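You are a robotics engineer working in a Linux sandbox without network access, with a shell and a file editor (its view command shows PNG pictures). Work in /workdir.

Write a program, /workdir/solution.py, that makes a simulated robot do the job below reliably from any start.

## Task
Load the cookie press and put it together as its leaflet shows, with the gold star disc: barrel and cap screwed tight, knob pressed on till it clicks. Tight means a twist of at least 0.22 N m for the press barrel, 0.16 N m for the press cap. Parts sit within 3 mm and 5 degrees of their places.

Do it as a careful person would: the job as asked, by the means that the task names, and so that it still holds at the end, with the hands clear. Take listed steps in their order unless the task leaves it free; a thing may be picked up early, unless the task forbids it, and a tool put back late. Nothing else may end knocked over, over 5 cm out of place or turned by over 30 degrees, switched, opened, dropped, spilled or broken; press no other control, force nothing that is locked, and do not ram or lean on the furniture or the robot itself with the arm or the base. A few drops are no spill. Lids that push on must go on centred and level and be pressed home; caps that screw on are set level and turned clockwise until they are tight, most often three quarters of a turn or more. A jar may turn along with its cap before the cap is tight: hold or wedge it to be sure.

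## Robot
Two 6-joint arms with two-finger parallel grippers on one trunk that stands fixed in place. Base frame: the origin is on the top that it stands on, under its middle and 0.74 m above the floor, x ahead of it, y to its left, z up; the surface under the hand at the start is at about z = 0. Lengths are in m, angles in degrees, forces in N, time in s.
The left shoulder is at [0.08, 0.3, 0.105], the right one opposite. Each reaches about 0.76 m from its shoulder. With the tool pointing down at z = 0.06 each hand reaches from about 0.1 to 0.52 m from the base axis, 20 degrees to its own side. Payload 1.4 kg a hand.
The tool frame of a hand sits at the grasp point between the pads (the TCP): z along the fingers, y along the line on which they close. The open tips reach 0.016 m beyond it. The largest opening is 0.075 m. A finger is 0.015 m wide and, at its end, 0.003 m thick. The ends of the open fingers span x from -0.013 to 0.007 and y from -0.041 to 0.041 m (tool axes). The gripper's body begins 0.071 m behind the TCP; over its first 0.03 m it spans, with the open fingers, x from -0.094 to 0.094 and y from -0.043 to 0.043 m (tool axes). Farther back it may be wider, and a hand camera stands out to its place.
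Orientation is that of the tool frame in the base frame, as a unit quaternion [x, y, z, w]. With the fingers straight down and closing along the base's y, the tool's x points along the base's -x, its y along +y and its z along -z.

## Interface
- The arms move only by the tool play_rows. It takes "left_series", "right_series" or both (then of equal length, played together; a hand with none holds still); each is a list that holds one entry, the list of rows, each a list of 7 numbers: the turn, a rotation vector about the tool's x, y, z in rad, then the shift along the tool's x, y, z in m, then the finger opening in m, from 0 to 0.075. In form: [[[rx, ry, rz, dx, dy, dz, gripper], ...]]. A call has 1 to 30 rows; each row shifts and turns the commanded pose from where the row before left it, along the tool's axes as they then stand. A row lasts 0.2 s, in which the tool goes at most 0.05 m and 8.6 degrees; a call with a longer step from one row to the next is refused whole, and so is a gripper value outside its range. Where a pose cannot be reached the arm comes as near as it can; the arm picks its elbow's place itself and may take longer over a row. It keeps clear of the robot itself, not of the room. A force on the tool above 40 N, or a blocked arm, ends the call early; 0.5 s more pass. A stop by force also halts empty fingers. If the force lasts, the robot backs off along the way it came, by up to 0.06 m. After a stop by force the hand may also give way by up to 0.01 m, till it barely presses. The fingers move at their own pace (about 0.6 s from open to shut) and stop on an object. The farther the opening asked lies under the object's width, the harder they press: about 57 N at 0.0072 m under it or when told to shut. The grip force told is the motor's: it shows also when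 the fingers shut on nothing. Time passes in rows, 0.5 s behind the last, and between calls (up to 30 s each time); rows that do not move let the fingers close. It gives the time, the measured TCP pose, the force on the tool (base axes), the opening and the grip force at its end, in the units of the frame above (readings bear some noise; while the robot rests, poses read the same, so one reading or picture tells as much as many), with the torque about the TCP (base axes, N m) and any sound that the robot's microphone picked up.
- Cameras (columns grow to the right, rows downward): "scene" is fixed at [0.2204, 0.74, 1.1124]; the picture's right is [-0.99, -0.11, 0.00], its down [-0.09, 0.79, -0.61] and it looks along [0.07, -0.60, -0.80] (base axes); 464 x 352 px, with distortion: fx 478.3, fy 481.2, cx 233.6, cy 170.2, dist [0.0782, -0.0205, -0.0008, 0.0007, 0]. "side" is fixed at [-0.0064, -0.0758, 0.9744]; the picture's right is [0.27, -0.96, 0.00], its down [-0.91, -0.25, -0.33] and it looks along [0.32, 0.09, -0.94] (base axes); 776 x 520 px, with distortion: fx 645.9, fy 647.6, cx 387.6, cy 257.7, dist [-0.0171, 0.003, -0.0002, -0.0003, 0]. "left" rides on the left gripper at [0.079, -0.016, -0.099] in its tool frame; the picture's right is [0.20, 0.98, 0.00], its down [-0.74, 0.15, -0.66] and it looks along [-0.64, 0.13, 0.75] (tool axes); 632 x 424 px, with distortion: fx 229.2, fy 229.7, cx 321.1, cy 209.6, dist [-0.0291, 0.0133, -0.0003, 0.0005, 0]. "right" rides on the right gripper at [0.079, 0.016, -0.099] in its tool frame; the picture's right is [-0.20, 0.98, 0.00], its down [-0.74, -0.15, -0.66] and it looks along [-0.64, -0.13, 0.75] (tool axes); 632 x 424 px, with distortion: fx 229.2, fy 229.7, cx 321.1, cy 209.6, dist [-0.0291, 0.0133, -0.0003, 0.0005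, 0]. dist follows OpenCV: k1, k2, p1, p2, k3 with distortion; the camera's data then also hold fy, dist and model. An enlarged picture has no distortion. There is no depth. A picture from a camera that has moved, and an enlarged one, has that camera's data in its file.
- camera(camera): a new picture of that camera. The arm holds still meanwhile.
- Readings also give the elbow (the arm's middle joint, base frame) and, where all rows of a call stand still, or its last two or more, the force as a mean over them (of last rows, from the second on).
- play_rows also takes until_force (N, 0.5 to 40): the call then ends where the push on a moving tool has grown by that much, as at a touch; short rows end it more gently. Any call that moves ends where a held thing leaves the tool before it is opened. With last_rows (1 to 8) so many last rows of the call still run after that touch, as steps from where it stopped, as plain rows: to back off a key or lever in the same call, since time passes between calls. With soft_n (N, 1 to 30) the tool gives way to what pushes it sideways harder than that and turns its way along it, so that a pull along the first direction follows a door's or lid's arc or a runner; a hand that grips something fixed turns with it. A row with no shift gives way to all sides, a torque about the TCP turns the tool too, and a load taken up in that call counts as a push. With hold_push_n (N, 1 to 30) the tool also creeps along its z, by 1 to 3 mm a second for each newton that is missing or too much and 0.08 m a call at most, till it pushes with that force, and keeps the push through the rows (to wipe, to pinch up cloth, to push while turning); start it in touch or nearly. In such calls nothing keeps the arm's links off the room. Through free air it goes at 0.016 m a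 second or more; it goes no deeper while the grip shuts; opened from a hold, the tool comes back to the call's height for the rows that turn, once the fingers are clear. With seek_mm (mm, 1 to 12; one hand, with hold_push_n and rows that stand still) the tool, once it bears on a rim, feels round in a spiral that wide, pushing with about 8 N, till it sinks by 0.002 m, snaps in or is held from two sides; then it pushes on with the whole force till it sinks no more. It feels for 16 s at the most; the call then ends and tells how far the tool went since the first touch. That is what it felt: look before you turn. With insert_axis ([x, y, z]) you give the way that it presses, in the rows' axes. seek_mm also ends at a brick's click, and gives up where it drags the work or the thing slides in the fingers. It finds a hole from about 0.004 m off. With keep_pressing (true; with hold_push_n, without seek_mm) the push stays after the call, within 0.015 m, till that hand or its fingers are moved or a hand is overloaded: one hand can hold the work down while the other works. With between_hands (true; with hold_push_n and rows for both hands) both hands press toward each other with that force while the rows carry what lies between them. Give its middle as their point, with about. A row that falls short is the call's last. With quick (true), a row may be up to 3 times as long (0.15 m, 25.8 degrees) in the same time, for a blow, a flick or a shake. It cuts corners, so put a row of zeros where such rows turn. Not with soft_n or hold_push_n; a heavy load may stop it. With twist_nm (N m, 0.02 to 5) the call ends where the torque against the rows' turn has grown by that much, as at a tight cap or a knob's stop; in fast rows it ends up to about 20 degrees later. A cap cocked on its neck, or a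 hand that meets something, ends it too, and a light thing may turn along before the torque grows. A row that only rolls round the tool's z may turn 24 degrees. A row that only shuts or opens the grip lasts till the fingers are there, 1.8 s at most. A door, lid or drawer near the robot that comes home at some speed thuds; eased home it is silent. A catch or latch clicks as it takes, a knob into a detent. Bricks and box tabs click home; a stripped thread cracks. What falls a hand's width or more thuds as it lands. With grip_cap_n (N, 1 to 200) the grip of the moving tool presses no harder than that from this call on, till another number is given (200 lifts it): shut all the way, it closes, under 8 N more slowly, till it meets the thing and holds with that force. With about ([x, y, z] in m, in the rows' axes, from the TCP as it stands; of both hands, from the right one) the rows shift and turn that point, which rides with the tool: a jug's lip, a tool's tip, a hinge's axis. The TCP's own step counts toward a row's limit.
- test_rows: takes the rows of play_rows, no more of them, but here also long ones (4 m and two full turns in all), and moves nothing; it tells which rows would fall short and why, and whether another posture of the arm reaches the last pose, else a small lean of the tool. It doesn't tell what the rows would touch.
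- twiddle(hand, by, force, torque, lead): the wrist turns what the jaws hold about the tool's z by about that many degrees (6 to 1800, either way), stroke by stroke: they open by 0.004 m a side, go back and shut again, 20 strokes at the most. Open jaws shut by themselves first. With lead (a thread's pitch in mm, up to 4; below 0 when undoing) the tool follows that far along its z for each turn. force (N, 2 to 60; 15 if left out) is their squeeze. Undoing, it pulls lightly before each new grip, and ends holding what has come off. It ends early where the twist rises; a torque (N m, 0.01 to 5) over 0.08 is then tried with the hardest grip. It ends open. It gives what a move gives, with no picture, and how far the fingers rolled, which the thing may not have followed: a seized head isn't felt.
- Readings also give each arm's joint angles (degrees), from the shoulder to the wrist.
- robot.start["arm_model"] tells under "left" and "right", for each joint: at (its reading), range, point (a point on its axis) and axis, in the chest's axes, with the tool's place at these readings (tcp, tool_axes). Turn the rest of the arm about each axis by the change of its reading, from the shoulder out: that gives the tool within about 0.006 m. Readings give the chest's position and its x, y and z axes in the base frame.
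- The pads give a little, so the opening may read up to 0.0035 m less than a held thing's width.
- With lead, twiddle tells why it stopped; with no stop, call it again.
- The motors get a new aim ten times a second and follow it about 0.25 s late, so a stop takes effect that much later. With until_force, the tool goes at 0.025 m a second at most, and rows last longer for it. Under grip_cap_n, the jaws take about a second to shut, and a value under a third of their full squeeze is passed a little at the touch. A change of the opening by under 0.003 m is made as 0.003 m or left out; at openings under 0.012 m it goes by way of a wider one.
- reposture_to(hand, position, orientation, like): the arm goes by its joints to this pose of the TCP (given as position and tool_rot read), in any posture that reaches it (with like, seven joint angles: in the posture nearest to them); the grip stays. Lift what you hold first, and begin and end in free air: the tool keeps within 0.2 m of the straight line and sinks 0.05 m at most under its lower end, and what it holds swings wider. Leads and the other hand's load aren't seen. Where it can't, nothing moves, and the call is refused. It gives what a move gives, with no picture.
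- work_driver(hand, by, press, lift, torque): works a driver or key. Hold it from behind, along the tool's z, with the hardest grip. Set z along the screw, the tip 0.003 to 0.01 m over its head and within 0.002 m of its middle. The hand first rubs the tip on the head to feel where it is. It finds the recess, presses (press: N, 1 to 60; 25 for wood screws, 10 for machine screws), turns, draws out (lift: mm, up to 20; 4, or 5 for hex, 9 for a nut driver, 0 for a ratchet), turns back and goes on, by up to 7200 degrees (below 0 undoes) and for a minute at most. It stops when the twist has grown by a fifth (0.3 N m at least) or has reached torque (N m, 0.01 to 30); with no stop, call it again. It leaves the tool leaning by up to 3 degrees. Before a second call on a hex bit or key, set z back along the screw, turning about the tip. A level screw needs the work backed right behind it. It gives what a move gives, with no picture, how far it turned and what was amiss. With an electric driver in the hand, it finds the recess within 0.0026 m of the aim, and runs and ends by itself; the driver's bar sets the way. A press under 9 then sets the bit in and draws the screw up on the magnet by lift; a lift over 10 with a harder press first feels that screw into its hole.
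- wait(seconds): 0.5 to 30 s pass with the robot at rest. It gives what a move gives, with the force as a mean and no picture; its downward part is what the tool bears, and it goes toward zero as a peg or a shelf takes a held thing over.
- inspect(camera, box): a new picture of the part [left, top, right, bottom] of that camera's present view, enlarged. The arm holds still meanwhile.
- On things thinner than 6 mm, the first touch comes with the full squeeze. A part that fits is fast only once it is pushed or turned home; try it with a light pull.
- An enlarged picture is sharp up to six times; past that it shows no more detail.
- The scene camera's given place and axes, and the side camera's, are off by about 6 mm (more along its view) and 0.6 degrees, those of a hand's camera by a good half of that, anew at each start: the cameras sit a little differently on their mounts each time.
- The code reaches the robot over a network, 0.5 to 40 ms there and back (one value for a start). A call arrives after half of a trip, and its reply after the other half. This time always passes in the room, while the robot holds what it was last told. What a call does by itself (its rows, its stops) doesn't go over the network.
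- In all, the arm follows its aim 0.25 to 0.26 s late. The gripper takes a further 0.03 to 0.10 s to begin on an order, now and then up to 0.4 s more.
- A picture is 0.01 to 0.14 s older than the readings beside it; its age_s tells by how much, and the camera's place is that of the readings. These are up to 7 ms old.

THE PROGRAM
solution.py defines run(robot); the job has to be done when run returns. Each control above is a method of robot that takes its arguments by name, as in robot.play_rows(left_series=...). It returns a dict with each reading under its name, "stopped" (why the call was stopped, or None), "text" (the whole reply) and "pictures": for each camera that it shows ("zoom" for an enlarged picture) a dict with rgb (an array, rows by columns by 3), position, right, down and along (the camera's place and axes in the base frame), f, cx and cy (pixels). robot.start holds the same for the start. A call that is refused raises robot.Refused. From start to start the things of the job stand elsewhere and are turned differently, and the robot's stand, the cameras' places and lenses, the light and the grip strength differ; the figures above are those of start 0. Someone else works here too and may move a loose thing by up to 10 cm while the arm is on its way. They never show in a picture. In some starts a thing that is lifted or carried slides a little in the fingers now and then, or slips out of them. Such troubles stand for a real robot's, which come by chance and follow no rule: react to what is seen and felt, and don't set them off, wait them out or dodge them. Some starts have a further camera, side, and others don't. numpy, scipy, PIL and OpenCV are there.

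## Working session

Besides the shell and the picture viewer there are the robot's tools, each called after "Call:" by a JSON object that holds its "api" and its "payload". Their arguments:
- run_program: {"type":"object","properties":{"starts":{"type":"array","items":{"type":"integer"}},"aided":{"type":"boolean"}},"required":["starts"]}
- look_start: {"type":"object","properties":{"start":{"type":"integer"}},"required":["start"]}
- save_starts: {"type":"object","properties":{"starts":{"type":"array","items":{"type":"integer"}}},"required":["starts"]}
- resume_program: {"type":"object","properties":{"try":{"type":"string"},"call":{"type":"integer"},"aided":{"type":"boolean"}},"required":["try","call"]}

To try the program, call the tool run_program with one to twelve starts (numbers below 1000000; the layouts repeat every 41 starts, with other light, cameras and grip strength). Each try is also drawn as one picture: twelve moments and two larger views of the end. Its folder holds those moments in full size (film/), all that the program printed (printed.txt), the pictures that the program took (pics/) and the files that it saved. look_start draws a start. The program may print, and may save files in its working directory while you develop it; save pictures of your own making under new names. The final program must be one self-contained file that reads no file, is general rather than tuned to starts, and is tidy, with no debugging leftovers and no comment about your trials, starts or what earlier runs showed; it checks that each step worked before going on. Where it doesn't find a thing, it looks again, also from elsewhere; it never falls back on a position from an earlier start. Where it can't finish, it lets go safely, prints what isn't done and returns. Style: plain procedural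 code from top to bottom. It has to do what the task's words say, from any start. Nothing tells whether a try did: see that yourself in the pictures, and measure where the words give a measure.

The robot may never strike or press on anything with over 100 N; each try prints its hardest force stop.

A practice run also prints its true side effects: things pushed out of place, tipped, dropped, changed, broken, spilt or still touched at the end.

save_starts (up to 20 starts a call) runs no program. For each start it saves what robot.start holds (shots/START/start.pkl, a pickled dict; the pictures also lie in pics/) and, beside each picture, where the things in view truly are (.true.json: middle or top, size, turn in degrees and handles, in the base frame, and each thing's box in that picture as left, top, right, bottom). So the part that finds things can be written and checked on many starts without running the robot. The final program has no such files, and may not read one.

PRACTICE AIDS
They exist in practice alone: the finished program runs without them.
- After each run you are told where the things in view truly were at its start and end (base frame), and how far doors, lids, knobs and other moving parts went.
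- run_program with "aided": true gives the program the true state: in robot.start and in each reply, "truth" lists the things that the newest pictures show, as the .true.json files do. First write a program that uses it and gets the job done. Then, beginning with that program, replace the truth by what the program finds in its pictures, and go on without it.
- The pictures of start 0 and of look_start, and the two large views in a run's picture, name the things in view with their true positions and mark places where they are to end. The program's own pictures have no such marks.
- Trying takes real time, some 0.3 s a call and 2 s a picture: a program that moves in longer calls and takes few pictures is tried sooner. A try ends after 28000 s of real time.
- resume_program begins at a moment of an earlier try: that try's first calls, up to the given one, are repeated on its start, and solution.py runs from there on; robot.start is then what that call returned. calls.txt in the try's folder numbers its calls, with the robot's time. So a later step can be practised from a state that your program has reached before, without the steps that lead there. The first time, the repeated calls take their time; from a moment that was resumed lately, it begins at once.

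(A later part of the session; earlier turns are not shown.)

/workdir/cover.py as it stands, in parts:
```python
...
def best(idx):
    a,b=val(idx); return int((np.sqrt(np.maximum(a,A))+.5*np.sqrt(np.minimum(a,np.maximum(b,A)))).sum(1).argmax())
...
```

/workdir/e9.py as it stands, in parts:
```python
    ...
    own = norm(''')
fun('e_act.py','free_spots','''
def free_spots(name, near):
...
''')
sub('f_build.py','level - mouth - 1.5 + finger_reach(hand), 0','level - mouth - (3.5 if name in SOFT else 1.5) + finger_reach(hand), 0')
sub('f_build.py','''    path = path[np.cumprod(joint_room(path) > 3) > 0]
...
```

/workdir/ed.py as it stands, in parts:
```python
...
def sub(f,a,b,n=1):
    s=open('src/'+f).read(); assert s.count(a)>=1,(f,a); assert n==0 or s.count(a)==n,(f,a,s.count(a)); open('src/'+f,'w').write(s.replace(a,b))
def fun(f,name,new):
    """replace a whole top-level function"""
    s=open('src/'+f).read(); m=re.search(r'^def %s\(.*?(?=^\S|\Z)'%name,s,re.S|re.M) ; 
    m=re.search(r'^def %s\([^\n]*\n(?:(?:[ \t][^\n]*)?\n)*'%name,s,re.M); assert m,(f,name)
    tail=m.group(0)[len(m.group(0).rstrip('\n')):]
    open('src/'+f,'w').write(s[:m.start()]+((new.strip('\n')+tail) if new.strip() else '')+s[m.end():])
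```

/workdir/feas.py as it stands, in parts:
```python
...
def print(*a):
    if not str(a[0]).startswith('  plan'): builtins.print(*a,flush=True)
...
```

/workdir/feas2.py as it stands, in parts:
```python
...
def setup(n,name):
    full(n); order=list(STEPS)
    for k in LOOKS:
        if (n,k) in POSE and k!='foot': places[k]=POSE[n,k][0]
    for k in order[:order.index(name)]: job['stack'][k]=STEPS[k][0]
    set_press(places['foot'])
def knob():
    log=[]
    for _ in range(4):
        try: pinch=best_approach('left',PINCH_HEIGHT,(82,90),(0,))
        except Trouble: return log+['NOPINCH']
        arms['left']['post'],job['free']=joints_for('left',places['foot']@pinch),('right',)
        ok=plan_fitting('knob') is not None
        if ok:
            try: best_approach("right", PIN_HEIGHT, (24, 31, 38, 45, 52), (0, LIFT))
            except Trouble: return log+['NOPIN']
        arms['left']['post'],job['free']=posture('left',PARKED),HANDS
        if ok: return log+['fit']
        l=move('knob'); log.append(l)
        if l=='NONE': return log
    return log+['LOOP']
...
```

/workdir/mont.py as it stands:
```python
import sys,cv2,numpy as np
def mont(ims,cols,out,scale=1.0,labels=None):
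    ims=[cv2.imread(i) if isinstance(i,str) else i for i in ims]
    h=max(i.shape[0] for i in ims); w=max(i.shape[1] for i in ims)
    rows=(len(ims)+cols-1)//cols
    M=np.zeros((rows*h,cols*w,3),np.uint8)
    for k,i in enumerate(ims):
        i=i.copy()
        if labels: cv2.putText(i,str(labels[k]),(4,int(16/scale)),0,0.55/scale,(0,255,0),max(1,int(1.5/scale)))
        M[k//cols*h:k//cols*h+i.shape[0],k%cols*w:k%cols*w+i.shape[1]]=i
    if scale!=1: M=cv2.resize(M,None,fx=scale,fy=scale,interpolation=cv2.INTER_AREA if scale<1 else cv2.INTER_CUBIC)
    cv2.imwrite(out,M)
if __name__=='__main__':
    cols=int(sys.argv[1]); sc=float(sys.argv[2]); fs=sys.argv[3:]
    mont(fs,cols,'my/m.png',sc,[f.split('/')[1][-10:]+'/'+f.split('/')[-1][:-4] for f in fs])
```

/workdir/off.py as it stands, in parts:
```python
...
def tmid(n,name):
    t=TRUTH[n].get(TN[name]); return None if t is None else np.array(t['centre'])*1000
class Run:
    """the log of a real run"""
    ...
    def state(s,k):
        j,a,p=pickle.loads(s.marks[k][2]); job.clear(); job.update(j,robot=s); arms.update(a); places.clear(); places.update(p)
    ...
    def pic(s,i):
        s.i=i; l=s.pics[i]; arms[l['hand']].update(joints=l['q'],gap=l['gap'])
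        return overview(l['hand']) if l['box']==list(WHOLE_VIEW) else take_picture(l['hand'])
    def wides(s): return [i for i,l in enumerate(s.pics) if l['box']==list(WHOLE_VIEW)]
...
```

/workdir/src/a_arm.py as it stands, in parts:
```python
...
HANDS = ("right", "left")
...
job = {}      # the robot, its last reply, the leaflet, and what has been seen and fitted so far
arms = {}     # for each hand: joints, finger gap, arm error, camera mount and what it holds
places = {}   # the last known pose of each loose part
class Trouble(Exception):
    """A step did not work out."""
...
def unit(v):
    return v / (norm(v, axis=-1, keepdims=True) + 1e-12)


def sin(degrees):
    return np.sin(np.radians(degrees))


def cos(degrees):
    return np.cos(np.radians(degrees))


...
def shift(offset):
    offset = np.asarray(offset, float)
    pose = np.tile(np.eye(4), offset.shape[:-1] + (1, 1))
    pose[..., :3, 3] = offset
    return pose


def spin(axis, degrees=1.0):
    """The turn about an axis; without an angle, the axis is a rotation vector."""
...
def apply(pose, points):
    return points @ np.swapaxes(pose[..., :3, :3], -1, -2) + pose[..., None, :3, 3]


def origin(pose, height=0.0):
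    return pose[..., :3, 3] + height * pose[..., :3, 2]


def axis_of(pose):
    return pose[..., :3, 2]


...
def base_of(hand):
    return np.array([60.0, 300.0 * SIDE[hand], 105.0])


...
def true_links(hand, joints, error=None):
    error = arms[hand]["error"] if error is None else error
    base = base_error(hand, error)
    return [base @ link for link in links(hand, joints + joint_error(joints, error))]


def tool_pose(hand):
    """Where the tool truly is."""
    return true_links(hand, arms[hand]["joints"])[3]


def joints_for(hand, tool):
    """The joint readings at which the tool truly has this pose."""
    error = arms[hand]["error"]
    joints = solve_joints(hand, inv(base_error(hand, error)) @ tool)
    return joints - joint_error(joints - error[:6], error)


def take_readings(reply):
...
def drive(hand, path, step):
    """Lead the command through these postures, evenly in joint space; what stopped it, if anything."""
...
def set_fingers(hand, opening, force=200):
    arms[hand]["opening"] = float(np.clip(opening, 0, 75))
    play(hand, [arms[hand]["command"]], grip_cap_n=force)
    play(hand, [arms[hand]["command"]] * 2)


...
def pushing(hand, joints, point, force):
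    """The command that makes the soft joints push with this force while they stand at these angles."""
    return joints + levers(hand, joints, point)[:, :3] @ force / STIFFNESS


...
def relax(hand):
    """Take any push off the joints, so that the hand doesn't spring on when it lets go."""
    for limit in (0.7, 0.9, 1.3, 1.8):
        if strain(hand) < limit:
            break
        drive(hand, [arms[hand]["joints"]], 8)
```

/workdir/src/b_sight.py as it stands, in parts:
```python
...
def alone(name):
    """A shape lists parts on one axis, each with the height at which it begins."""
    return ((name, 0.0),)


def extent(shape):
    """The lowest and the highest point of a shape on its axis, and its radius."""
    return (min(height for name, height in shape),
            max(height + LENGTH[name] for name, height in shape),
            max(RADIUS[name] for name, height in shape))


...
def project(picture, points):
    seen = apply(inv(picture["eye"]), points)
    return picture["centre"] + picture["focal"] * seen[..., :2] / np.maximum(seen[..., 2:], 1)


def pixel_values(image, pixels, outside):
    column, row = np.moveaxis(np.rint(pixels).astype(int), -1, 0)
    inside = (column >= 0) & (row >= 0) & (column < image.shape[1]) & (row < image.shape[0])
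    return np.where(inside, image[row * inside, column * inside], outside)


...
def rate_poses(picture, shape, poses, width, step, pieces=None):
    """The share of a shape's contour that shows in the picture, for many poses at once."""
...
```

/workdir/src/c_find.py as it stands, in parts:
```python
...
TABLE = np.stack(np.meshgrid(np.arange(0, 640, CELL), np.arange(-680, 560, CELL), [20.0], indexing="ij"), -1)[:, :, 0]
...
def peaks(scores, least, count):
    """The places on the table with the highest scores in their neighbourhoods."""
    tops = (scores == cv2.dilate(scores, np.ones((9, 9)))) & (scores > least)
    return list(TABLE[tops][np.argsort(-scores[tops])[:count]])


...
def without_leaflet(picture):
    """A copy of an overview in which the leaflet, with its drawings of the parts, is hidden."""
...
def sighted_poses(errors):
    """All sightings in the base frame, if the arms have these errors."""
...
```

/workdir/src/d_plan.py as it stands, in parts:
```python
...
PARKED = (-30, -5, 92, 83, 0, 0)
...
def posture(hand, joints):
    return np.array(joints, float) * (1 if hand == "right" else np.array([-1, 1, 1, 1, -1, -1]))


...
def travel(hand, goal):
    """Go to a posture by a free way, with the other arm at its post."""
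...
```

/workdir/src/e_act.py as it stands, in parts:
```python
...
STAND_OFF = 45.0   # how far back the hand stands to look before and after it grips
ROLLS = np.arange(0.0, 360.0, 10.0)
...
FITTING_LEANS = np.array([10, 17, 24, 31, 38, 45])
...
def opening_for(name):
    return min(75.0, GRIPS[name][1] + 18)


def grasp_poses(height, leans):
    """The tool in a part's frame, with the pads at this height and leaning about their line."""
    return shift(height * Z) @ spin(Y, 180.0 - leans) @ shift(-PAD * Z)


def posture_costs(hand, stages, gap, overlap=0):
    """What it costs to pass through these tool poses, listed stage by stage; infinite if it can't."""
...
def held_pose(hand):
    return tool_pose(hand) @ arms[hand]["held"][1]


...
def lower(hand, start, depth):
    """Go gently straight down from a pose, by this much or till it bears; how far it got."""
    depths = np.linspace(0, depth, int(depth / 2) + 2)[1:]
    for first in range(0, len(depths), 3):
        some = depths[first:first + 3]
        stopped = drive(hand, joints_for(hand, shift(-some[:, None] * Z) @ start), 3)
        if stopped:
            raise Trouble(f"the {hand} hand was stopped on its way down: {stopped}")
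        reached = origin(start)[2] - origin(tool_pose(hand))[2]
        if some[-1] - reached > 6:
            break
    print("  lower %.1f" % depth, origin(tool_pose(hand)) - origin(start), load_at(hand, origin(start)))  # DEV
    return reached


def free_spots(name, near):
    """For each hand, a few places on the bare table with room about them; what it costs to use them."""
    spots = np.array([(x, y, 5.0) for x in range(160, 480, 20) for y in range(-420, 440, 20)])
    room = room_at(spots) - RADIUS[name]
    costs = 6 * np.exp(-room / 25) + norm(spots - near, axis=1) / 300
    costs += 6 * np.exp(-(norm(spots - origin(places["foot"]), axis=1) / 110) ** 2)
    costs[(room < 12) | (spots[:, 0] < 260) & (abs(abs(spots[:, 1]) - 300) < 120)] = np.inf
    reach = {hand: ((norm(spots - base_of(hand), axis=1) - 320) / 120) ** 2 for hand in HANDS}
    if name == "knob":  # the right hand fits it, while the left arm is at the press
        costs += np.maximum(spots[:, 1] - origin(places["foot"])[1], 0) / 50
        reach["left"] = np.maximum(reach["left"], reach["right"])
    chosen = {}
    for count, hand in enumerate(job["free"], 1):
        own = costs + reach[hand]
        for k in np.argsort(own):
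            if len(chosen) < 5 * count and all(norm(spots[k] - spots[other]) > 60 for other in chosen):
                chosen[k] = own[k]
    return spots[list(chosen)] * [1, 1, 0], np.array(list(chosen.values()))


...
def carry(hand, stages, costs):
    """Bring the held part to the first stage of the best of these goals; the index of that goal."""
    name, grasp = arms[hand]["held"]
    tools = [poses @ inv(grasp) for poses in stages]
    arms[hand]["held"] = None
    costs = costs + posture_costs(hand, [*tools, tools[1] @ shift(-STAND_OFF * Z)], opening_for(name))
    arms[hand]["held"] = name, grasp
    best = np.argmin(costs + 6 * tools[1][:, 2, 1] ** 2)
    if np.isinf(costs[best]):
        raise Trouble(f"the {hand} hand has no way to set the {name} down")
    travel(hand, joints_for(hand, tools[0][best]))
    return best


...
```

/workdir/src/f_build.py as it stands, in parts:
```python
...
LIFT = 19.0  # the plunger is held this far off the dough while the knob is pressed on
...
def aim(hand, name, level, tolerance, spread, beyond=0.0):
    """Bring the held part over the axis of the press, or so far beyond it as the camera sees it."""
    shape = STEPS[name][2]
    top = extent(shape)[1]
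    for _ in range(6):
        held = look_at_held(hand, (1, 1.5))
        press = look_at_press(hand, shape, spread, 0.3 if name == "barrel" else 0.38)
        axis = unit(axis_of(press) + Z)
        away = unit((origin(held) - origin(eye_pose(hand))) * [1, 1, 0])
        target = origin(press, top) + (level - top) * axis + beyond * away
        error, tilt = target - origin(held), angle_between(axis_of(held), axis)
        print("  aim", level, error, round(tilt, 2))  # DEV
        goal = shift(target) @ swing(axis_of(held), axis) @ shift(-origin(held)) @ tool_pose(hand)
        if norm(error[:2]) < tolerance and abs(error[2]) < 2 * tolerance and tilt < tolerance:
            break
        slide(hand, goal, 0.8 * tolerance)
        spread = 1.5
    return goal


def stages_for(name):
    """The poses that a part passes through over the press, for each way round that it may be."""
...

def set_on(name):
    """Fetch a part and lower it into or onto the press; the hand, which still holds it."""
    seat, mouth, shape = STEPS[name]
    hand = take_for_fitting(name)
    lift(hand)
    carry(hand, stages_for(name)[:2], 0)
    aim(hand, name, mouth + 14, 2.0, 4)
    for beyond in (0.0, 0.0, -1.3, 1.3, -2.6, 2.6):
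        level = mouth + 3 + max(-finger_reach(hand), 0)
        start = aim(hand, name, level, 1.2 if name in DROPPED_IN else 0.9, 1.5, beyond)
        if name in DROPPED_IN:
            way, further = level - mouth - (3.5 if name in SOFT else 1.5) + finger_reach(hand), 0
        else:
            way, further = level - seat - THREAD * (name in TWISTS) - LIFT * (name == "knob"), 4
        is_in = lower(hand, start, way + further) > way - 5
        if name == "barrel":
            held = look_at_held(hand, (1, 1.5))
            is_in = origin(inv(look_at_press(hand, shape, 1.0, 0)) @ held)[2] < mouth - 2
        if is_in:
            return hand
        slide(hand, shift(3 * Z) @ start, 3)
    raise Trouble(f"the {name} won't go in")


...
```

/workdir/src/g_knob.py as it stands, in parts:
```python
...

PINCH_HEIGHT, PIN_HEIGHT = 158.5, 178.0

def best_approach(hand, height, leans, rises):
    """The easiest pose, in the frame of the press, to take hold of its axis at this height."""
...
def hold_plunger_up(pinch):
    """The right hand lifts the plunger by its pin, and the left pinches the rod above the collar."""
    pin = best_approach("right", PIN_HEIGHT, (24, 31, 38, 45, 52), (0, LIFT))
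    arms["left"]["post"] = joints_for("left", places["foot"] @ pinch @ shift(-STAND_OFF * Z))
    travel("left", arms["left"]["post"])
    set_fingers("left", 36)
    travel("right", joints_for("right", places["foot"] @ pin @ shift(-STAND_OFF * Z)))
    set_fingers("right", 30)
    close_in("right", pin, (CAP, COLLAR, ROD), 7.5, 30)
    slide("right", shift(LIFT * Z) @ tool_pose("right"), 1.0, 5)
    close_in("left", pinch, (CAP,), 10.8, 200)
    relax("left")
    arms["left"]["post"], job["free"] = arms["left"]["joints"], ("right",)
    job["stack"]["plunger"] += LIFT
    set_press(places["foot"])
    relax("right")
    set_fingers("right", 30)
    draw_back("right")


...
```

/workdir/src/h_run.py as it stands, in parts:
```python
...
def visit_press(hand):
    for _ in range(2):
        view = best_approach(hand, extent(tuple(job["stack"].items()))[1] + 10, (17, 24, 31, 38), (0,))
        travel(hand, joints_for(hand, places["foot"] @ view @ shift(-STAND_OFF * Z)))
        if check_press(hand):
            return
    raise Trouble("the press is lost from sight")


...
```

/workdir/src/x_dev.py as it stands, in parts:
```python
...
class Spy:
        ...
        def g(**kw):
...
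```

View /workdir/my/m.png

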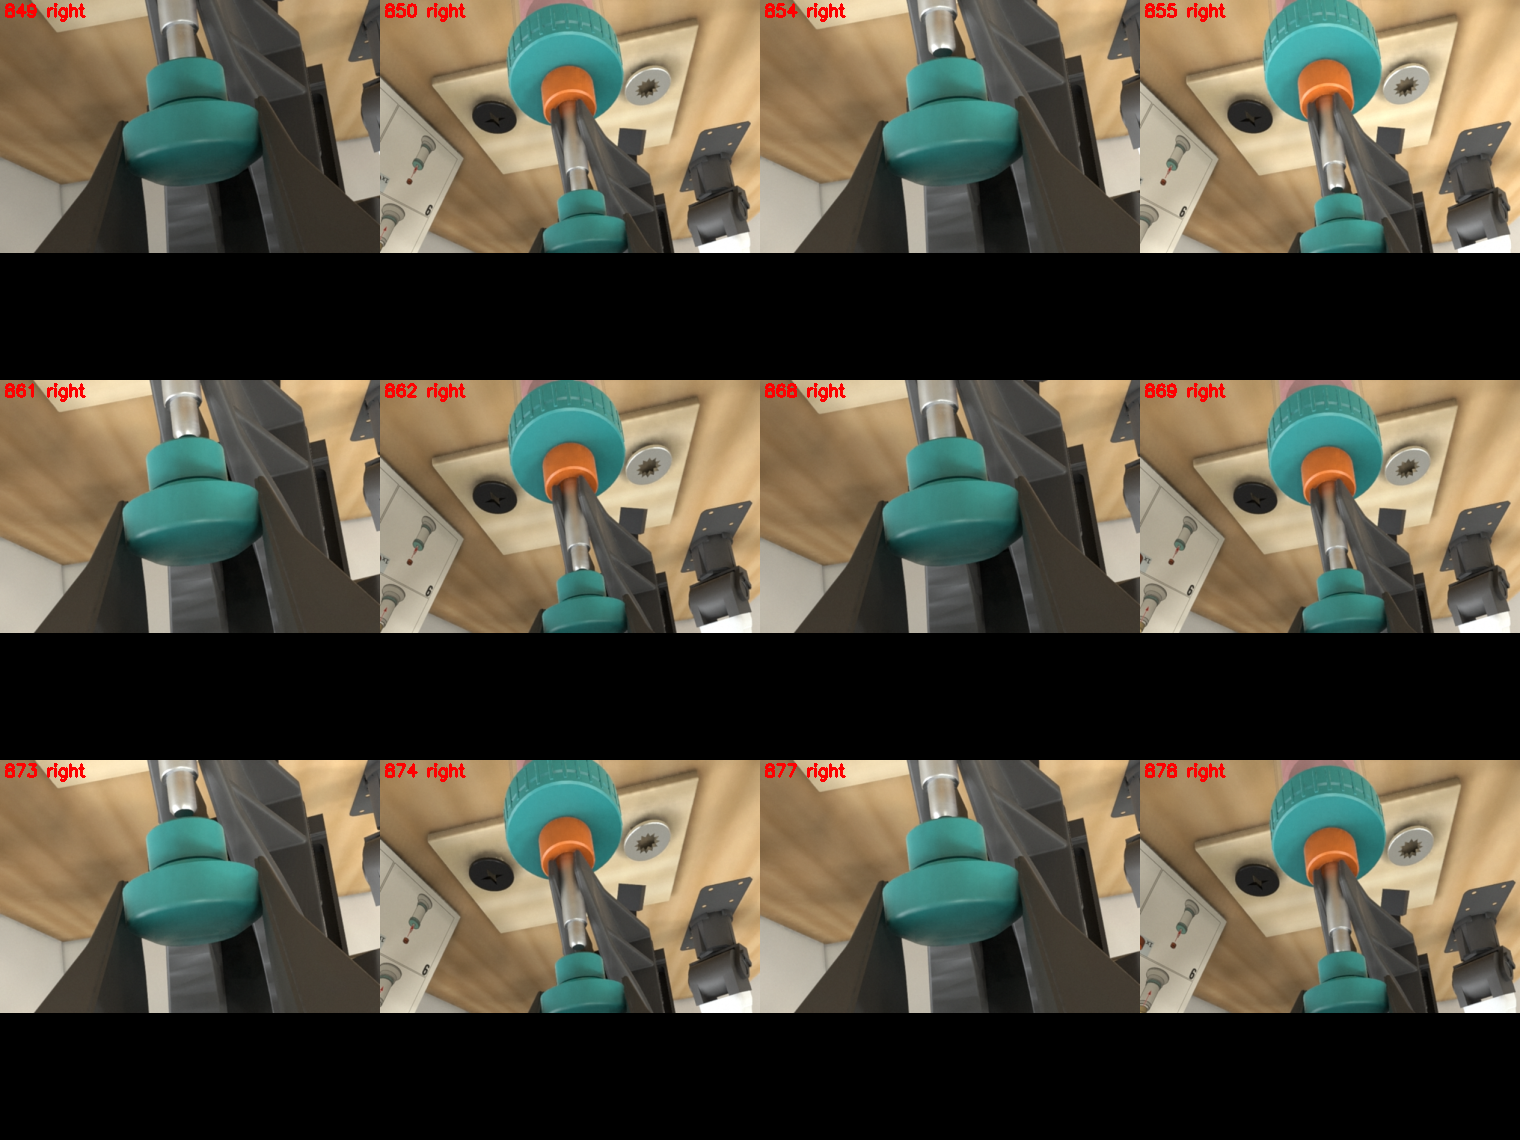

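```bash
cd /workdir && python3 - <<'E'
from off import *
r=Run('040_start7'); r.state(-1)
prev=None
for c,k,kw,rep in r.plays:
    if 843<=c<=866 or 1080<=c<=1088:
        take_readings(rep); T=tool_pose('right'); L=tool_pose('left'); rows=np.array(kw.get('right_series',[[[0]*7]])[0])
        cmd=T[:3,:3]@rows[:,3:6].sum(0)*1000
        print(c,len(rows),cmd.round(1),origin(T).round(1),origin(L).round(1),arms['right']['joints'].round(1))
for i,l in enumerate(r.pics):
    if l['call'] in (843,850,869):
        p=r.pic(i); print(l['call'],'eye',origin(p['eye']),'foot',origin(l['foot']))
E
```

```text
844 1 [ 2.8  2.2 -3.1] [245.5 -66.5 223.5] [243.6 -57.6 158.3] [ 39.6  -9.2  94.2  68.9 -30.1 -40.4]
845 1 [-0.9  0.3 -1.6] [246.  -65.9 220. ] [243.6 -57.6 158.3] [ 39.8  -8.8  94.6  68.6 -29.9 -40.4]
846 1 [-1.3 -0.1  0.8] [245.1 -65.4 220. ] [243.6 -57.6 158.3] [ 40.   -8.9  94.7  68.5 -29.8 -40.4]
847 1 [-0.8 -0.4  0.9] [245.3 -66.1 220.3] [243.6 -57.6 158.3] [ 39.9  -8.9  94.6  68.7 -29.9 -40.7]
848 1 [-0.8  0.   0.6] [244.1 -65.5 221. ] [243.6 -57.6 158.3] [ 40.1  -9.1  94.6  68.7 -29.9 -40.7]
851 4 [ 4.1  0.5 -6.1] [245.2 -65.  219.3] [243.6 -57.4 157.9] [ 40.1  -9.1  95.1  68.1 -29.8 -40.6]
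852 3 [ 0.4  0.  -5.4] [245.6 -65.6 218.9] [243.5 -57.2 157.5] [ 39.9  -9.9  96.1  67.1 -29.9 -40.7]
853 2 [-0.7  0.1 13.8] [245.7 -65.5 224.4] [243.6 -57.4 157.9] [ 39.9  -8.5  93.3  69.6 -29.9 -40.8]
856 1 [ 1.6  0.2 -1.7] [246.7 -65.9 223.3] [243.6 -57.4 157.9] [ 39.7  -8.3  93.4  69.6 -29.8 -40.8]
857 1 [-0.8  0.2 -0.5] [247.1 -65.6 223.4] [243.6 -57.4 157.9] [ 39.5  -8.3  93.4  69.5 -30.3 -40.7]
858 1 [-1.  -0.  -0.6] [246.2 -65.5 221.3] [243.6 -57.4 157.9] [ 39.6  -8.5  94.   69.1 -30.2 -40.7]
859 1 [-0.5  0.   0.8] [246.1 -65.6 221.2] [243.6 -57.4 157.9] [ 39.9  -8.5  94.   69.1 -29.8 -40.6]
860 1 [-0.4  0.1  1. ] [246.  -65.4 222.2] [243.6 -57.4 157.9] [ 39.9  -8.5  93.8  69.2 -29.8 -40.6]
863 1 [ 1.7 -0.8 -2.5] [247.1 -66.  221.3] [243.6 -57.4 157.9] [ 39.7  -8.5  94.   69.1 -29.8 -40.7]
864 1 [-1.7 -0.1 -0.4] [244.3 -65.7 220. ] [243.7 -57.4 157.9] [ 39.9  -8.9  94.7  68.7 -30.1 -40.5]
865 1 [ 0.2 -0.2  0.6] [245.3 -66.5 220.3] [243.6 -57.4 157.9] [ 39.6  -9.   94.7  68.7 -30.2 -40.6]
866 1 [-0.5  0.3  0.3] [245.  -66.1 220. ] [243.7 -57.4 157.9] [ 40.   -9.   94.7  68.6 -29.6 -40.4]
1080 1 [ 0.6  0.  -0.4] [243.2 -67.2 223.1] [246.1 -58.4 159.2] [ 45.7  -9.2  93.1  67.7 -14.6 -18.7]
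1081 1 [ 0.4  0.  -0.2] [243.2 -67.2 223.1] [246.1 -58.4 159.2] [ 45.7  -9.3  93.1  67.7 -14.6 -18.7]
1084 3 [-1.9 -0.3 -4.1] [242.6 -67.1 219.8] [246.2 -58.4 158.2] [ 45.9  -9.6  94.2  66.9 -14.4 -18.6]
1085 3 [ 0.3 -0.  -5.4] [242.7 -68.1 216.8] [246.5 -58.2 156.9] [ 45.9 -10.4  95.7  65.7 -14.1 -18.5]
1086 3 [ 0.3 -0.1 -5.4] [242.9 -68.3 209.4] [246.6 -58.2 156.9] [ 45.9 -10.4  97.3  64.6 -14.  -18.5]
1087 1 [ 0.1 -0.  -1.8] [243.  -68.3 209.2] [246.6 -58.2 156.9] [ 45.9 -10.7  97.7  64.2 -14.  -18.5]
1088 5 [-5.3 -8.7 -7.3] [242.9 -69.1 208.5] [246.6 -58.2 156.6] [ 46.  -10.9  98.   64.1 -13.7 -18.5]
843 eye [ 228.81 -190.69  257.39] foot [244.29 -65.56   0.82]
850 eye [ 228.99 -188.24  255.48] foot [244.21 -62.91  -1.53]
869 eye [ 228.79 -188.17  255.32] foot [244.63 -62.95  -1.49]
```

```bash
cd /workdir && cat > t33.py <<'E'
from feas2 import *
# joint feasibility of pinch / pin / knob goal, for both role assignments
def appr(hand,height,leans,rises):
    grasps = (spin(Z, ROLLS) @ grasp_poses(height, np.array(leans))[:, None]).reshape(-1, 4, 4)
    tools = places["foot"] @ grasps
    stages = [shift(rise * Z) @ tools @ shift(-back * Z) for rise in rises for back in (0, STAND_OFF)]
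    return grasps,posture_costs(hand, stages, 36)
for n in range(int(sys.argv[1]),int(sys.argv[2])):
    setup(n,'knob'); places.pop('knob',None); out=[]
    for holder,fitter in (('left','right'),('right','left')):
        for h in HANDS: arms[h]['post']=posture(h,PARKED); arms[h]['gap']=36
        G,C=appr(holder,PINCH_HEIGHT,(82,90),(0,)); best={}
        for k in np.flatnonzero(np.isfinite(C)):
            arms[holder]['post']=joints_for(holder,places['foot']@G[k]); arms[holder]['gap']=11
            pin=appr(fitter,PIN_HEIGHT,(24,31,38,45,52),(0,LIFT))[1].min()
            hov,goal=stages_for('knob'); g=grasp_poses(20,FITTING_LEANS)[:,None]
            c=posture_costs(fitter,[goal@g,hov@g,goal@g@shift(-STAND_OFF*Z)],56).min(1)
            for l,v in zip(FITTING_LEANS,c):
                if C[k]+pin+v<best.get(l,(np.inf,))[0]: best[l]=(C[k]+pin+v,C[k],pin,v)
        out.append('%s n%d min%.1f '%(holder[0],np.isfinite(C).sum(),C.min())+' '.join('%d:%.0f(%.0f %.0f %.0f)'%(l,*best[l]) for l in sorted(best) if l in (24,31,38)))
    print(n,origin(places['foot'])[:2].round(),'|'.join(out))
E
python3 t33.py 0 16 > my/f1.txt & python3 t33.py 16 31 > my/f2.txt; wait; cat my/f1.txt my/f2.txt
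```

```text
0 [348.  -4.] l n22 min3.0 31:7(4 2 2) 38:7(4 2 1)|r n22 min3.1 31:7(4 2 2) 38:7(4 2 1)
1 [310. -78.] l n24 min2.8 24:8(4 2 2) 31:7(3 2 1) 38:7(3 2 1)|r n18 min3.7 31:9(5 2 2) 38:8(5 2 1)
2 [338.  23.] l n22 min3.2 31:7(4 2 2) 38:7(4 2 1)|r n24 min3.0 31:7(4 2 1) 38:7(4 2 1)
3 [387.  31.] l n24 min2.9 38:7(4 2 1)|r n23 min2.7 31:7(4 2 1) 38:7(4 2 1)
4 [372.  39.] l n24 min3.1 38:7(4 2 1)|r n24 min2.7 31:7(4 2 1) 38:7(4 2 1)
5 [315. -41.] l n22 min3.0 24:8(4 2 3) 31:7(4 2 1) 38:7(4 2 1)|r n22 min3.4 31:8(4 2 2) 38:7(4 2 1)
6 [393. -17.] l n24 min2.7 31:8(4 2 2) 38:7(4 2 1)|r n24 min2.9 38:7(4 2 1)
7 [246. -68.] l n22 min3.2 24:8(4 2 2) 31:7(4 2 1) 38:7(4 2 1)|r n12 min4.1 31:8(4 2 2) 38:8(4 2 1)
8 [259. -31.] l n21 min3.3 24:8(4 2 2) 31:7(4 2 1) 38:7(4 2 1)|r n17 min3.7 24:10(5 2 3) 31:8(5 2 1) 38:7(4 2 1)
9 [283.  -7.] l n22 min3.4 24:9(4 2 3) 31:7(4 2 1) 38:7(4 2 1)|r n21 min3.4 24:9(4 2 3) 31:7(4 2 1) 38:7(4 2 1)
10 [327. -54.] l n24 min2.9 24:9(4 2 2) 31:7(4 2 1) 38:7(4 2 1)|r n21 min3.4 31:8(4 2 2) 38:7(4 2 1)
11 [278. -62.] l n24 min3.1 24:8(4 2 2) 31:7(4 2 1) 38:7(4 2 1)|r n16 min3.8 31:8(5 2 1) 38:7(4 2 1)
12 [ 349. -110.] l n26 min2.6 24:8(4 2 3) 31:7(4 2 1) 38:7(4 2 1)|r n20 min3.5 
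13 [375.  26.] l n24 min3.0 31:8(4 2 3) 38:7(4 2 1)|r n23 min2.8 31:7(4 2 1) 38:7(4 2 1)
14 [255. -96.] l n22 min3.0 24:8(4 2 2) 31:7(4 2 1) 38:7(4 2 1)|r n10 min4.3 31:9(5 2 2) 38:8(5 2 1)
15 [325.  39.] l n22 min3.4 31:8(4 2 2) 38:7(4 2 1)|r n24 min3.0 24:9(4 2 3) 31:7(4 2 1) 38:7(4 2 1)
16 [221. -41.] l n19 min3.4 24:8(4 2 2) 31:7(4 2 1) 38:7(4 2 1)|r n13 min4.0 24:9(5 2 2) 31:8(4 2 1) 38:8(4 2 1)
17 [324. -58.] l n24 min2.9 24:8(4 2 2) 31:7(4 2 1) 38:7(4 2 1)|r n20 min3.5 31:8(4 2 2) 38:7(4 2 1)
18 [356.  22.] l n22 min3.1 31:8(4 2 2) 38:7(4 2 1)|r n24 min2.9 31:7(4 2 1) 38:7(4 2 1)
19 [ 258. -111.] l n24 min2.9 24:8(4 2 2) 31:7(4 2 1) 38:7(4 2 1)|r n10 min4.3 31:11(6 2 3) 38:8(4 2 2)
20 [310. -94.] l n24 min2.8 24:8(4 2 2) 31:7(4 2 1) 38:7(3 2 1)|r n17 min3.7 38:8(5 2 1)
21 [337.  57.] l n20 min3.4 31:8(4 2 2) 38:7(4 2 1)|r n24 min2.8 24:9(4 2 2) 31:7(4 2 1) 38:7(4 2 1)
22 [315. -59.] l n22 min2.9 24:8(4 2 2) 31:7(4 2 1) 38:7(4 2 1)|r n20 min3.5 31:8(4 2 2) 38:7(4 2 1)
23 [ 265. -173.] l n25 min2.6 24:10(4 3 3) 31:8(4 3 2) 38:8(4 3 1)|r n3 min5.3 
24 [382.   4.] l n24 min2.9 31:8(4 2 2) 38:7(4 2 1)|r n24 min2.8 31:8(4 2 2) 38:7(4 2 1)
25 [394. -61.] l n24 min2.6 31:7(4 2 1) 38:7(4 2 1)|r n22 min3.0 38:8(4 2 2)
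26 [322.  -5.] l n23 min3.2 31:7(4 2 1) 38:7(4 2 1)|r n22 min3.2 31:7(4 2 1) 38:7(4 2 1)
27 [342. -50.] l n24 min2.8 24:9(4 2 3) 31:7(4 2 1) 38:7(4 2 1)|r n21 min3.3 31:8(4 2 2) 38:7(4 2 1)
28 [ 377. -156.] l n26 min2.4 24:9(4 2 2) 31:7(3 2 1) 38:7(3 2 1)|r n21 min3.5 
29 [324. -60.] l n24 min2.9 24:8(4 2 2) 31:7(4 2 1) 38:7(4 2 1)|r n20 min3.5 31:8(4 2 2) 38:7(4 2 1)
30 [283.  13.] l n20 min3.5 24:9(4 2 3) 31:7(4 2 1) 38:7(4 2 1)|r n22 min3.3 24:9(4 2 2) 31:7(4 2 1) 38:7(4 2 1)
```

```bash
cd /workdir && cat > t34.py <<'E'
from off import *
D=[]
for d in sorted(glob.glob('runs/03[67]_*')+glob.glob('runs/040_*')):
    r=Run(os.path.basename(d)); r.state(-1); P={c:(kw,rep) for c,k,kw,rep in r.plays if k=='play_rows'}
    for l in r.pics:
        c=l['call']
        if 'aim' in l['by'] and 'look_at_press' in l['by'] and c+1 in P and c+2 in P and l['held']:
            h=l['hand']; T0=true_links(h,l['q'])[3]
            cm=[T0[:3,:3]@np.array(P[c+j][0][h+'_series'][0])[:,3:6].T*1000 for j in (1,2) if h+'_series' in P[c+j][0]]
            if len(cm)==2 and cm[0].shape[1]>=3 and cm[1].shape[1]==3 and abs(cm[1].sum(1)[:2]).max()<0.9 and cm[1].sum(1)[2]<-4.5:
                mv=[]
                for j in (1,2): take_readings(P[c+j][1]); mv.append(origin(tool_pose(h))-origin(T0))
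                rad=unit((origin(T0)-base_of(h))*[1,1,0]); B=np.array([rad,np.cross(Z,rad),Z])
                D.append((l['held'][0],B@cm[0].sum(1),B@mv[0],B@mv[1]))
C=np.array([d[1] for d in D]); M=np.array([d[2] for d in D]); M2=np.array([d[3] for d in D]); N=np.array([d[0] for d in D])
print(len(D))
for name,MM,ok in (('1st',M,M[:,2]<-2.2),('2nd',M2,M2[:,2]<-7)):
  for a in (0,1):
    A=np.c_[np.ones(ok.sum()),C[ok]-[0,0,-6]]; p=np.linalg.lstsq(A,MM[ok,a],rcond=None)[0]
    print(name,ok.sum(),'axis',a,'cmd mean/sd %.2f %.2f'%(C[ok,a].mean(),C[ok,a].std()),'drift mean/sd %.2f %.2f'%(MM[ok,a].mean(),MM[ok,a].std()),'fit',p,'resid %.2f'%(MM[ok,a]-A@p).std())
E
python3 t34.py
```

```text
93
1st 87 axis 0 cmd mean/sd -0.69 1.55 drift mean/sd -0.24 1.00 fit [ 0.14  0.45 -0.09  0.05] resid 0.66
1st 87 axis 1 cmd mean/sd 0.15 1.47 drift mean/sd 0.02 0.94 fit [-0.12 -0.11  0.48  0.01] resid 0.55
2nd 71 axis 0 cmd mean/sd -0.56 1.43 drift mean/sd -0.15 0.85 fit [-0.01  0.32 -0.15 -0.04] resid 0.69
2nd 71 axis 1 cmd mean/sd 0.12 1.45 drift mean/sd 0.14 0.85 fit [ 0.08 -0.05  0.45  0.02] resid 0.53
```

```bash
cd /workdir && cat > e1.py <<'E'
from ed import *
sub('e_act.py','''    depths = np.linspace(0, depth, int(depth / 2) + 2)[1:]
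''','''    depths = np.linspace(0, depth, int(depth / 2) + 2)[1:]
    lead = 0.6 * (arms[hand]["command"] - arms[hand]["joints"])  # the share that isn't friction
''')
sub('e_act.py','joints_for(hand, shift(-some[:, None] * Z) @ start), 3)','joints_for(hand, shift(-some[:, None] * Z) @ start) + lead, 3)')
sub('e_act.py','tools[1] @ shift(-STAND_OFF * Z)], opening_for(name))','tools[1] @ shift(-STAND_OFF * Z)], opening_for(name), 4)')
sub('e_act.py','''    costs = 6 * np.exp(-room / 25) + norm(spots - near, axis=1) / 300
''','''    way = norm((spots - near)[:, :2], axis=1)
    costs = 6 * np.exp(-room / 25) + way / 300 + 3 * (way < 60) + job["random"].uniform(0, 0.3, len(spots))
''')
fun('g_knob.py','best_approach','''
def approaches(hand, height, leans, rises):
    """Poses, in the frame of the press, for taking hold of its axis at this height; their costs."""
    grasps = (spin(Z, ROLLS) @ grasp_poses(height, np.array(leans))[:, None]).reshape(-1, 4, 4)
    tools = places["foot"] @ grasps
    stages = [shift(rise * Z) @ tools @ shift(-back * Z) for rise in rises for back in (0, STAND_OFF)]
    return grasps, posture_costs(hand, stages, 36) + job["failures"] * job["random"].uniform(0, 0.3, len(tools))


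def cheapest(grasps, costs):
    if np.isinf(costs.min()):
        raise Trouble("there is no way to get at the press")
    return grasps[costs.argmin()]


def plan_pinch():
    """The left hand's hold on the rod that leaves the right hand the most room for pin and knob."""
    pinches, costs = approaches("left", PINCH_HEIGHT, (82, 90), (0,))
    for k in np.flatnonzero(np.isfinite(costs)):
        arms["left"]["post"] = joints_for("left", places["foot"] @ pinches[k])
        costs[k] += approaches("right", PIN_HEIGHT, PIN_LEANS, (0, LIFT))[1].min()
        costs[k] += 2 * approaches("right", KNOB_HEIGHT, (31, 38), (0, 33))[1].min()
    arms["left"]["post"] = posture("left", PARKED)
    return cheapest(pinches, costs)
''')
sub('g_knob.py','PINCH_HEIGHT, PIN_HEIGHT = 158.5, 178.0','PINCH_HEIGHT, PIN_HEIGHT, KNOB_HEIGHT = 158.5, 178.0, 188.0 + LIFT\nPIN_LEANS = (24, 31, 38, 45, 52)')
sub('g_knob.py','pin = best_approach("right", PIN_HEIGHT, (24, 31, 38, 45, 52), (0, LIFT))','pin = cheapest(*approaches("right", PIN_HEIGHT, PIN_LEANS, (0, LIFT)))')
sub('g_knob.py','''    for _ in range(6):
        pinch = best_approach("left", PINCH_HEIGHT, (82, 90), (0,))
''','''    for _ in range(6):
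        set_fingers("left", 36)
        pinch = plan_pinch()
''')
sub('g_knob.py','''    travel("left", arms["left"]["post"])
    set_fingers("left", 36)
''','''    travel("left", arms["left"]["post"])
''')
sub('h_run.py','view = best_approach(hand, extent(tuple(job["stack"].items()))[1] + 10, (17, 24, 31, 38), (0,))','view = cheapest(*approaches(hand, extent(tuple(job["stack"].items()))[1] + 10, (17, 24, 31, 38), (0,)))')
sub('f_build.py','def set_on(name):','''def feel_for_pin(hand, level):
    """Rub the knob round on the pin's top, ever harder sideways; whether it sinks below this level."""
    joints, point = arms[hand]["joints"], origin(held_pose(hand))
    for first in range(0, 2160, 180):
        turns = first + np.arange(0, 180, 30)
        forces = [(1 + turn / 500) * np.array([cos(turn), sin(turn), 0]) - 3.5 * Z for turn in turns]
        stopped = drive(hand, [pushing(hand, joints, point, force) for force in forces], 6)
        is_in = origin(held_pose(hand))[2] < level
        print("  feel", first, origin(held_pose(hand)) - point)  # DEV
        if stopped or is_in:
            break
    relax(hand)
    return is_in


def set_on(name):''')
sub('f_build.py','''        if is_in:
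            return hand
''','''        if name == "knob" and not is_in:
            is_in = feel_for_pin(hand, mouth - 5)
        if is_in:
            return hand
''')
E
python3 e1.py; python3 - <<'E'
s=open('/workdir/feas2.py').read()
s=s.replace("try: pinch=best_approach('left',PINCH_HEIGHT,(82,90),(0,))","try: arms['left']['gap']=36; pinch=plan_pinch()").replace('best_approach("right", PIN_HEIGHT, (24, 31, 38, 45, 52), (0, LIFT))','cheapest(*approaches("right", PIN_HEIGHT, PIN_LEANS, (0, LIFT)))')
open('/workdir/feas2.py','w').write(s)
E
(time python3 feas2.py any knob 0 31 1 | cut -c1-260 ) > my/f1.txt 2>&1 &
python3 feas2.py true knob 0 31 | cut -c1-260; cat runs/040_start11/dev.txt | cut -c1-200 | tail; cat t23.py; wait; cat my/f1.txt
```

```text
knob bad 0 moves 8 40s
trouble: the foot is nowhere to be seen
not done: gold disc, barrel, brown dough, cream dough, pink dough, plunger, cap, collar, knob
== call 166 end cpu 58
from off import *
r=Run(sys.argv[1]); name=sys.argv[2]; r.state(0)
true=shift(tmid(r.n,name)-LENGTH[name]/2*Z)
ims=[]
for i in r.wides():
    p=r.pic(i); arms[p['hand']]['wood'].pop()
    px=project(p,origin(true,LOOKS[name][1])[None])[0]
    if not pixel_values(p['open'],px[None],0)[0] or apply(inv(p['eye']),origin(true)[None])[0,2]<0: continue
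    p=without_leaflet(p)
    sp=np.array(likely_spots(p,name)); d=norm((sp-origin(true))[:,:2],axis=1) if len(sp) else np.array([999])
    c,rr=np.rint(px).astype(int); rgb=p['rgb'][rr-2:rr+3,c-2:c+3].mean((0,1)); lg=np.log(rgb+4); w=np.median(arms[p['hand']]['wood'],axis=0)
    k=d.argmin(); rt=hp=None
    if d[k]<25:
        poses=resting_poses(p,name,sp[k],600); ra=rate_poses(p,alone(name),poses,1.5,5); rt=ra.max(); hp=has_paint(p,name,poses[ra.argmax()])
    print(i,r.pics[i]['call'],p['hand'],'range %.0f'%norm(origin(true)-origin(p['eye'])),'rgb',rgb.round(),'rel',np.array([lg[0]-lg[1],lg[2]-lg[1],lg[1]])-w,'spot',k,len(sp),d[k].round(),rt,hp)
    im=np.uint8(p['rgb'][:,:,::-1]); im=cv2.getRectSubPix(im,(120,120),(float(px[0]),float(px[1]))); im=cv2.resize(im,(240,240)); cv2.putText(im,str(i),(3,15),0,.6,(0,0,255),2); ims.append(im)
while len(ims)%5: ims.append(0*ims[0])
cv2.imwrite('my/m.png',np.vstack([np.hstack(ims[k:k+5]) for k in range(0,len(ims),5)]))
   9 knob [ 352. -125.] 180 [-0. -0. -1.] [('l', -139, [205, -80], 0.0), ('r', 90, [327, -415], 0.4), ('r', 60, [416, -418], 1.0), 'fit']
knob bad 1 moves 30 93s

real	1m33.537s
user	1m26.553s
sys	0m6.220s
```

```bash
cd /workdir && sed -i 's/^r=Run(sys.argv\[1\]); name=sys.argv\[2\]; r.state(0)/r=Run(sys.argv[1]); name=sys.argv[2]; r.state(0); places.pop(name,None)/' t23.py && python3 t23.py 040_start11 foot | cut -c1-200 | head -14; python3 - <<'E'
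from off import *
r=Run('040_start11'); r.state(0)
print({k:origin(v).round().tolist() for k,v in places.items()}, origin(job['leaflet']))
names,poses,ratings,noise=sighted_poses([arms[h]['error'] for h in HANDS])
for n,p,ra in zip(names,poses,ratings):
    if n=='foot' or norm(origin(p)[:2]-[278,-62])<40: print(n,origin(p),axis_of(p),round(ra,2))
E
```

```text
3 15 right range 349 rgb [34. 27. 19.] rel [ 0.01  0.03 -1.49] spot 0 6 201.0 None None
17 30 right range 371 rgb [23. 16.  8.] rel [ 0.08 -0.17 -1.91] spot 5 6 9.0 0.7610113620758057 0.31552243
58 83 left range 393 rgb [12.  7.  3.] rel [ 0.17 -0.08 -2.41] spot 2 6 35.0 None None
64 90 left range 364 rgb [29. 22. 13.] rel [ 0.04 -0.08 -1.57] spot 0 6 193.0 None None
95 135 left range 393 rgb [11.  7.  3.] rel [ 0.16 -0.05 -2.48] spot 1 6 35.0 None None
96 138 right range 371 rgb [34. 24. 15.] rel [ 0.09 -0.05 -1.58] spot 4 6 8.0 0.737646222114563 0.3219956
100 144 left range 363 rgb [25. 19. 11.] rel [ 0.06 -0.06 -1.72] spot 0 6 193.0 None None
104 150 right range 349 rgb [39. 31. 24.] rel [-0.02  0.09 -1.34] spot 5 6 30.0 None None
{'cap': [266.0, -217.0, 11.0], 'gold disc': [304.0, 133.0, 17.0], 'collar': [351.0, -259.0, 8.0], 'pink dough': [138.0, 192.0, 2.0], 'brown dough': [461.0, 271.0, 3.0], 'cream dough': [302.0, 212.0, 12.0], 'barrel': [315.0, -389.0, 23.0], 'knob': [137.0, -218.0, 1.0], 'plunger': [209.0, -314.0, 6.0], 'black disc': [385.0, 132.0, 17.0], 'silver disc': [222.0, 132.0, 19.0]} [480.29 -52.31   0.  ]
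black disc [278.96 -65.45  15.01] [-0.1   0.16  0.98] 0.56
black disc [280.18 -64.65   6.5 ] [0.08 0.11 0.99] 0.51
```

View /workdir/my/m.png

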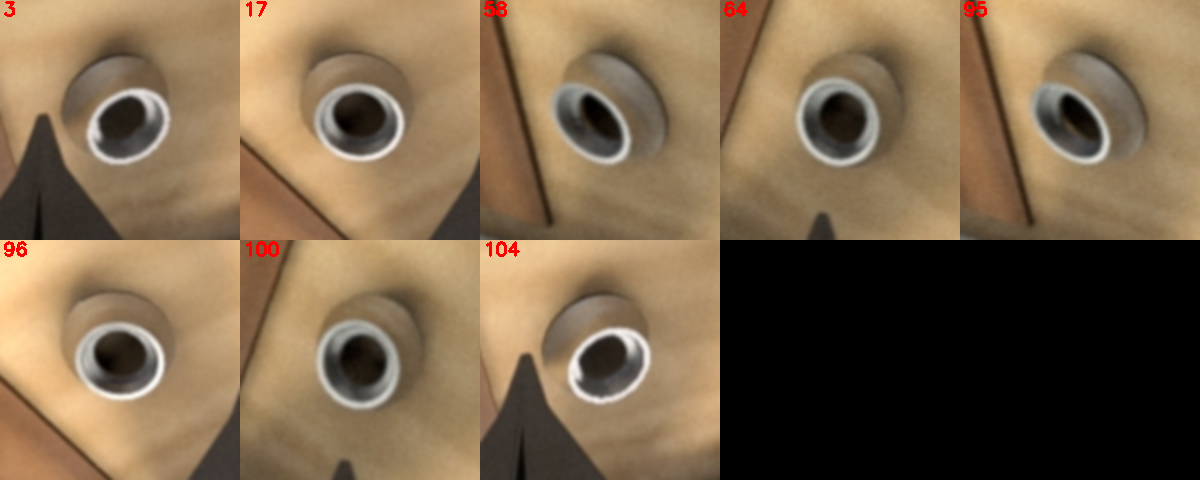

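```bash
cd /workdir && cat > t35.py <<'E'
from off import *
name='foot'
for d in sorted(glob.glob('runs/03[67]_*')+glob.glob('runs/040_*'))[int(sys.argv[1])::2]:
    r=Run(os.path.basename(d)); r.state(0); true=tmid(r.n,name); out=[]; t=time.time()
    for i in r.wides()[:12]:
        p=r.pic(i); arms[p['hand']]['wood'].pop(); p=without_leaflet(p)
        eye=origin(p['eye']); px=project(p,TABLE); ok=(norm(TABLE-eye,axis=-1)<520)&(pixel_values(p['open'],px,0)>0)
        sc=np.zeros(ok.shape); ok[1::2,::2]=0; ok[::2,1::2]=0
        sc[ok]=rate_poses(p,alone(name),shift(TABLE[ok]*[1,1,0]),2.0,10)
        pk=peaks(sc,0.3,4); ds=[norm((q-true)[:2]) for q in pk]; v=[sc[int(round(q[0]/3)),int(round((q[1]+680)/3))] for q in pk]
        vis=pixel_values(p['open'],project(p,true[None]),0)[0] and norm(true-eye)<520 and apply(inv(p['eye']),true[None])[0,2]>0
        hit=[k for k,x in enumerate(ds) if x<14]; fp=max([x for x,dd in zip(v,ds) if dd>=14],default=0)
        out.append(('%d:%.2f/%.2f'%(hit[0],v[hit[0]],fp) if hit else 'MISS/%.2f'%fp) if vis else '-%.2f'%fp)
    print(d[5:],' '.join(out),'%.0fs'%(time.time()-t))
E
python3 t35.py 0 > my/f1.txt & python3 t35.py 1; wait; cat my/f1.txt
```

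```text
036_start2 0:0.77/0.46 0:0.79/0.50 -0.47 0:0.75/0.46 -0.48 -0.42 0:0.78/0.51 0:0.84/0.51 -0.46 0:0.69/0.45 -0.40 -0.40 4s
036_start5 0:0.76/0.48 0:0.77/0.46 -0.50 0:0.63/0.42 -0.40 -0.40 0:0.80/0.49 0:0.84/0.53 -0.50 0:0.69/0.47 -0.46 -0.39 4s
037_start15 0:0.80/0.42 0:0.81/0.50 -0.53 0:0.77/0.41 -0.40 -0.42 0:0.83/0.49 0:0.80/0.51 -0.44 -0.53 -0.46 -0.37 4s
037_start23 0:0.83/0.45 0:0.77/0.46 -0.45 -0.49 -0.41 -0.41 0:0.75/0.39 0:0.75/0.43 0:0.77/0.47 -0.42 -0.38 -0.39 3s
037_start7 0:0.82/0.48 0:0.79/0.44 0:0.69/0.50 -0.45 -0.38 -0.36 0:0.78/0.47 0:0.79/0.50 0:0.68/0.52 -0.42 -0.37 -0.37 3s
040_start16 0:0.82/0.41 0:0.88/0.45 0:0.78/0.51 -0.43 -0.44 -0.40 0:0.77/0.44 0:0.82/0.41 0:0.76/0.47 -0.47 -0.37 -0.39 3s
040_start3 0:0.81/0.46 -0.50 -0.50 0:0.77/0.43 -0.49 -0.41 0:0.80/0.48 -0.54 -0.44 0:0.81/0.48 -0.40 -0.40 4s
040_start7 0:0.81/0.42 0:0.80/0.46 0:0.67/0.52 -0.41 -0.39 -0.36 0:0.78/0.45 0:0.84/0.49 0:0.64/0.52 -0.43 -0.37 -0.38 3s
036_start1 0:0.76/0.50 0:0.82/0.52 -0.48 -0.41 -0.42 -0.39 0:0.80/0.52 0:0.85/0.55 -0.48 0:0.66/0.43 -0.40 -0.37 4s
036_start3 0:0.81/0.48 -0.49 -0.51 0:0.81/0.43 -0.47 -0.41 0:0.81/0.48 -0.56 -0.45 0:0.82/0.49 -0.39 -0.39 4s
037_start11 0:0.75/0.45 0:0.78/0.45 -0.45 -0.39 -0.41 -0.42 0:0.73/0.40 0:0.81/0.47 -0.45 -0.36 -0.38 -0.35 4s
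037_start19 0:0.74/0.45 0:0.77/0.49 0:0.51/0.49 -0.43 -0.45 -0.41 0:0.81/0.46 0:0.78/0.45 -0.46 -0.42 -0.47 -0.38 4s
037_start3 0:0.81/0.45 -0.51 -0.52 0:0.80/0.43 -0.45 -0.40 0:0.81/0.48 -0.54 -0.45 0:0.83/0.49 -0.37 -0.41 3s
040_start11 0:0.76/0.44 0:0.80/0.43 -0.45 -0.39 -0.43 -0.38 0:0.69/0.38 0:0.78/0.46 -0.43 -0.36 -0.39 -0.35 3s
040_start23 0:0.80/0.47 0:0.78/0.45 -0.47 -0.46 -0.40 -0.43 0:0.77/0.39 0:0.75/0.43 0:0.79/0.47 -0.41 -0.39 -0.39 3s
040_start4 0:0.82/0.47 0:0.68/0.51 -0.49 0:0.80/0.44 -0.43 -0.36 0:0.78/0.52 0:0.73/0.51 -0.43 0:0.75/0.50 -0.43 -0.38 3s
```

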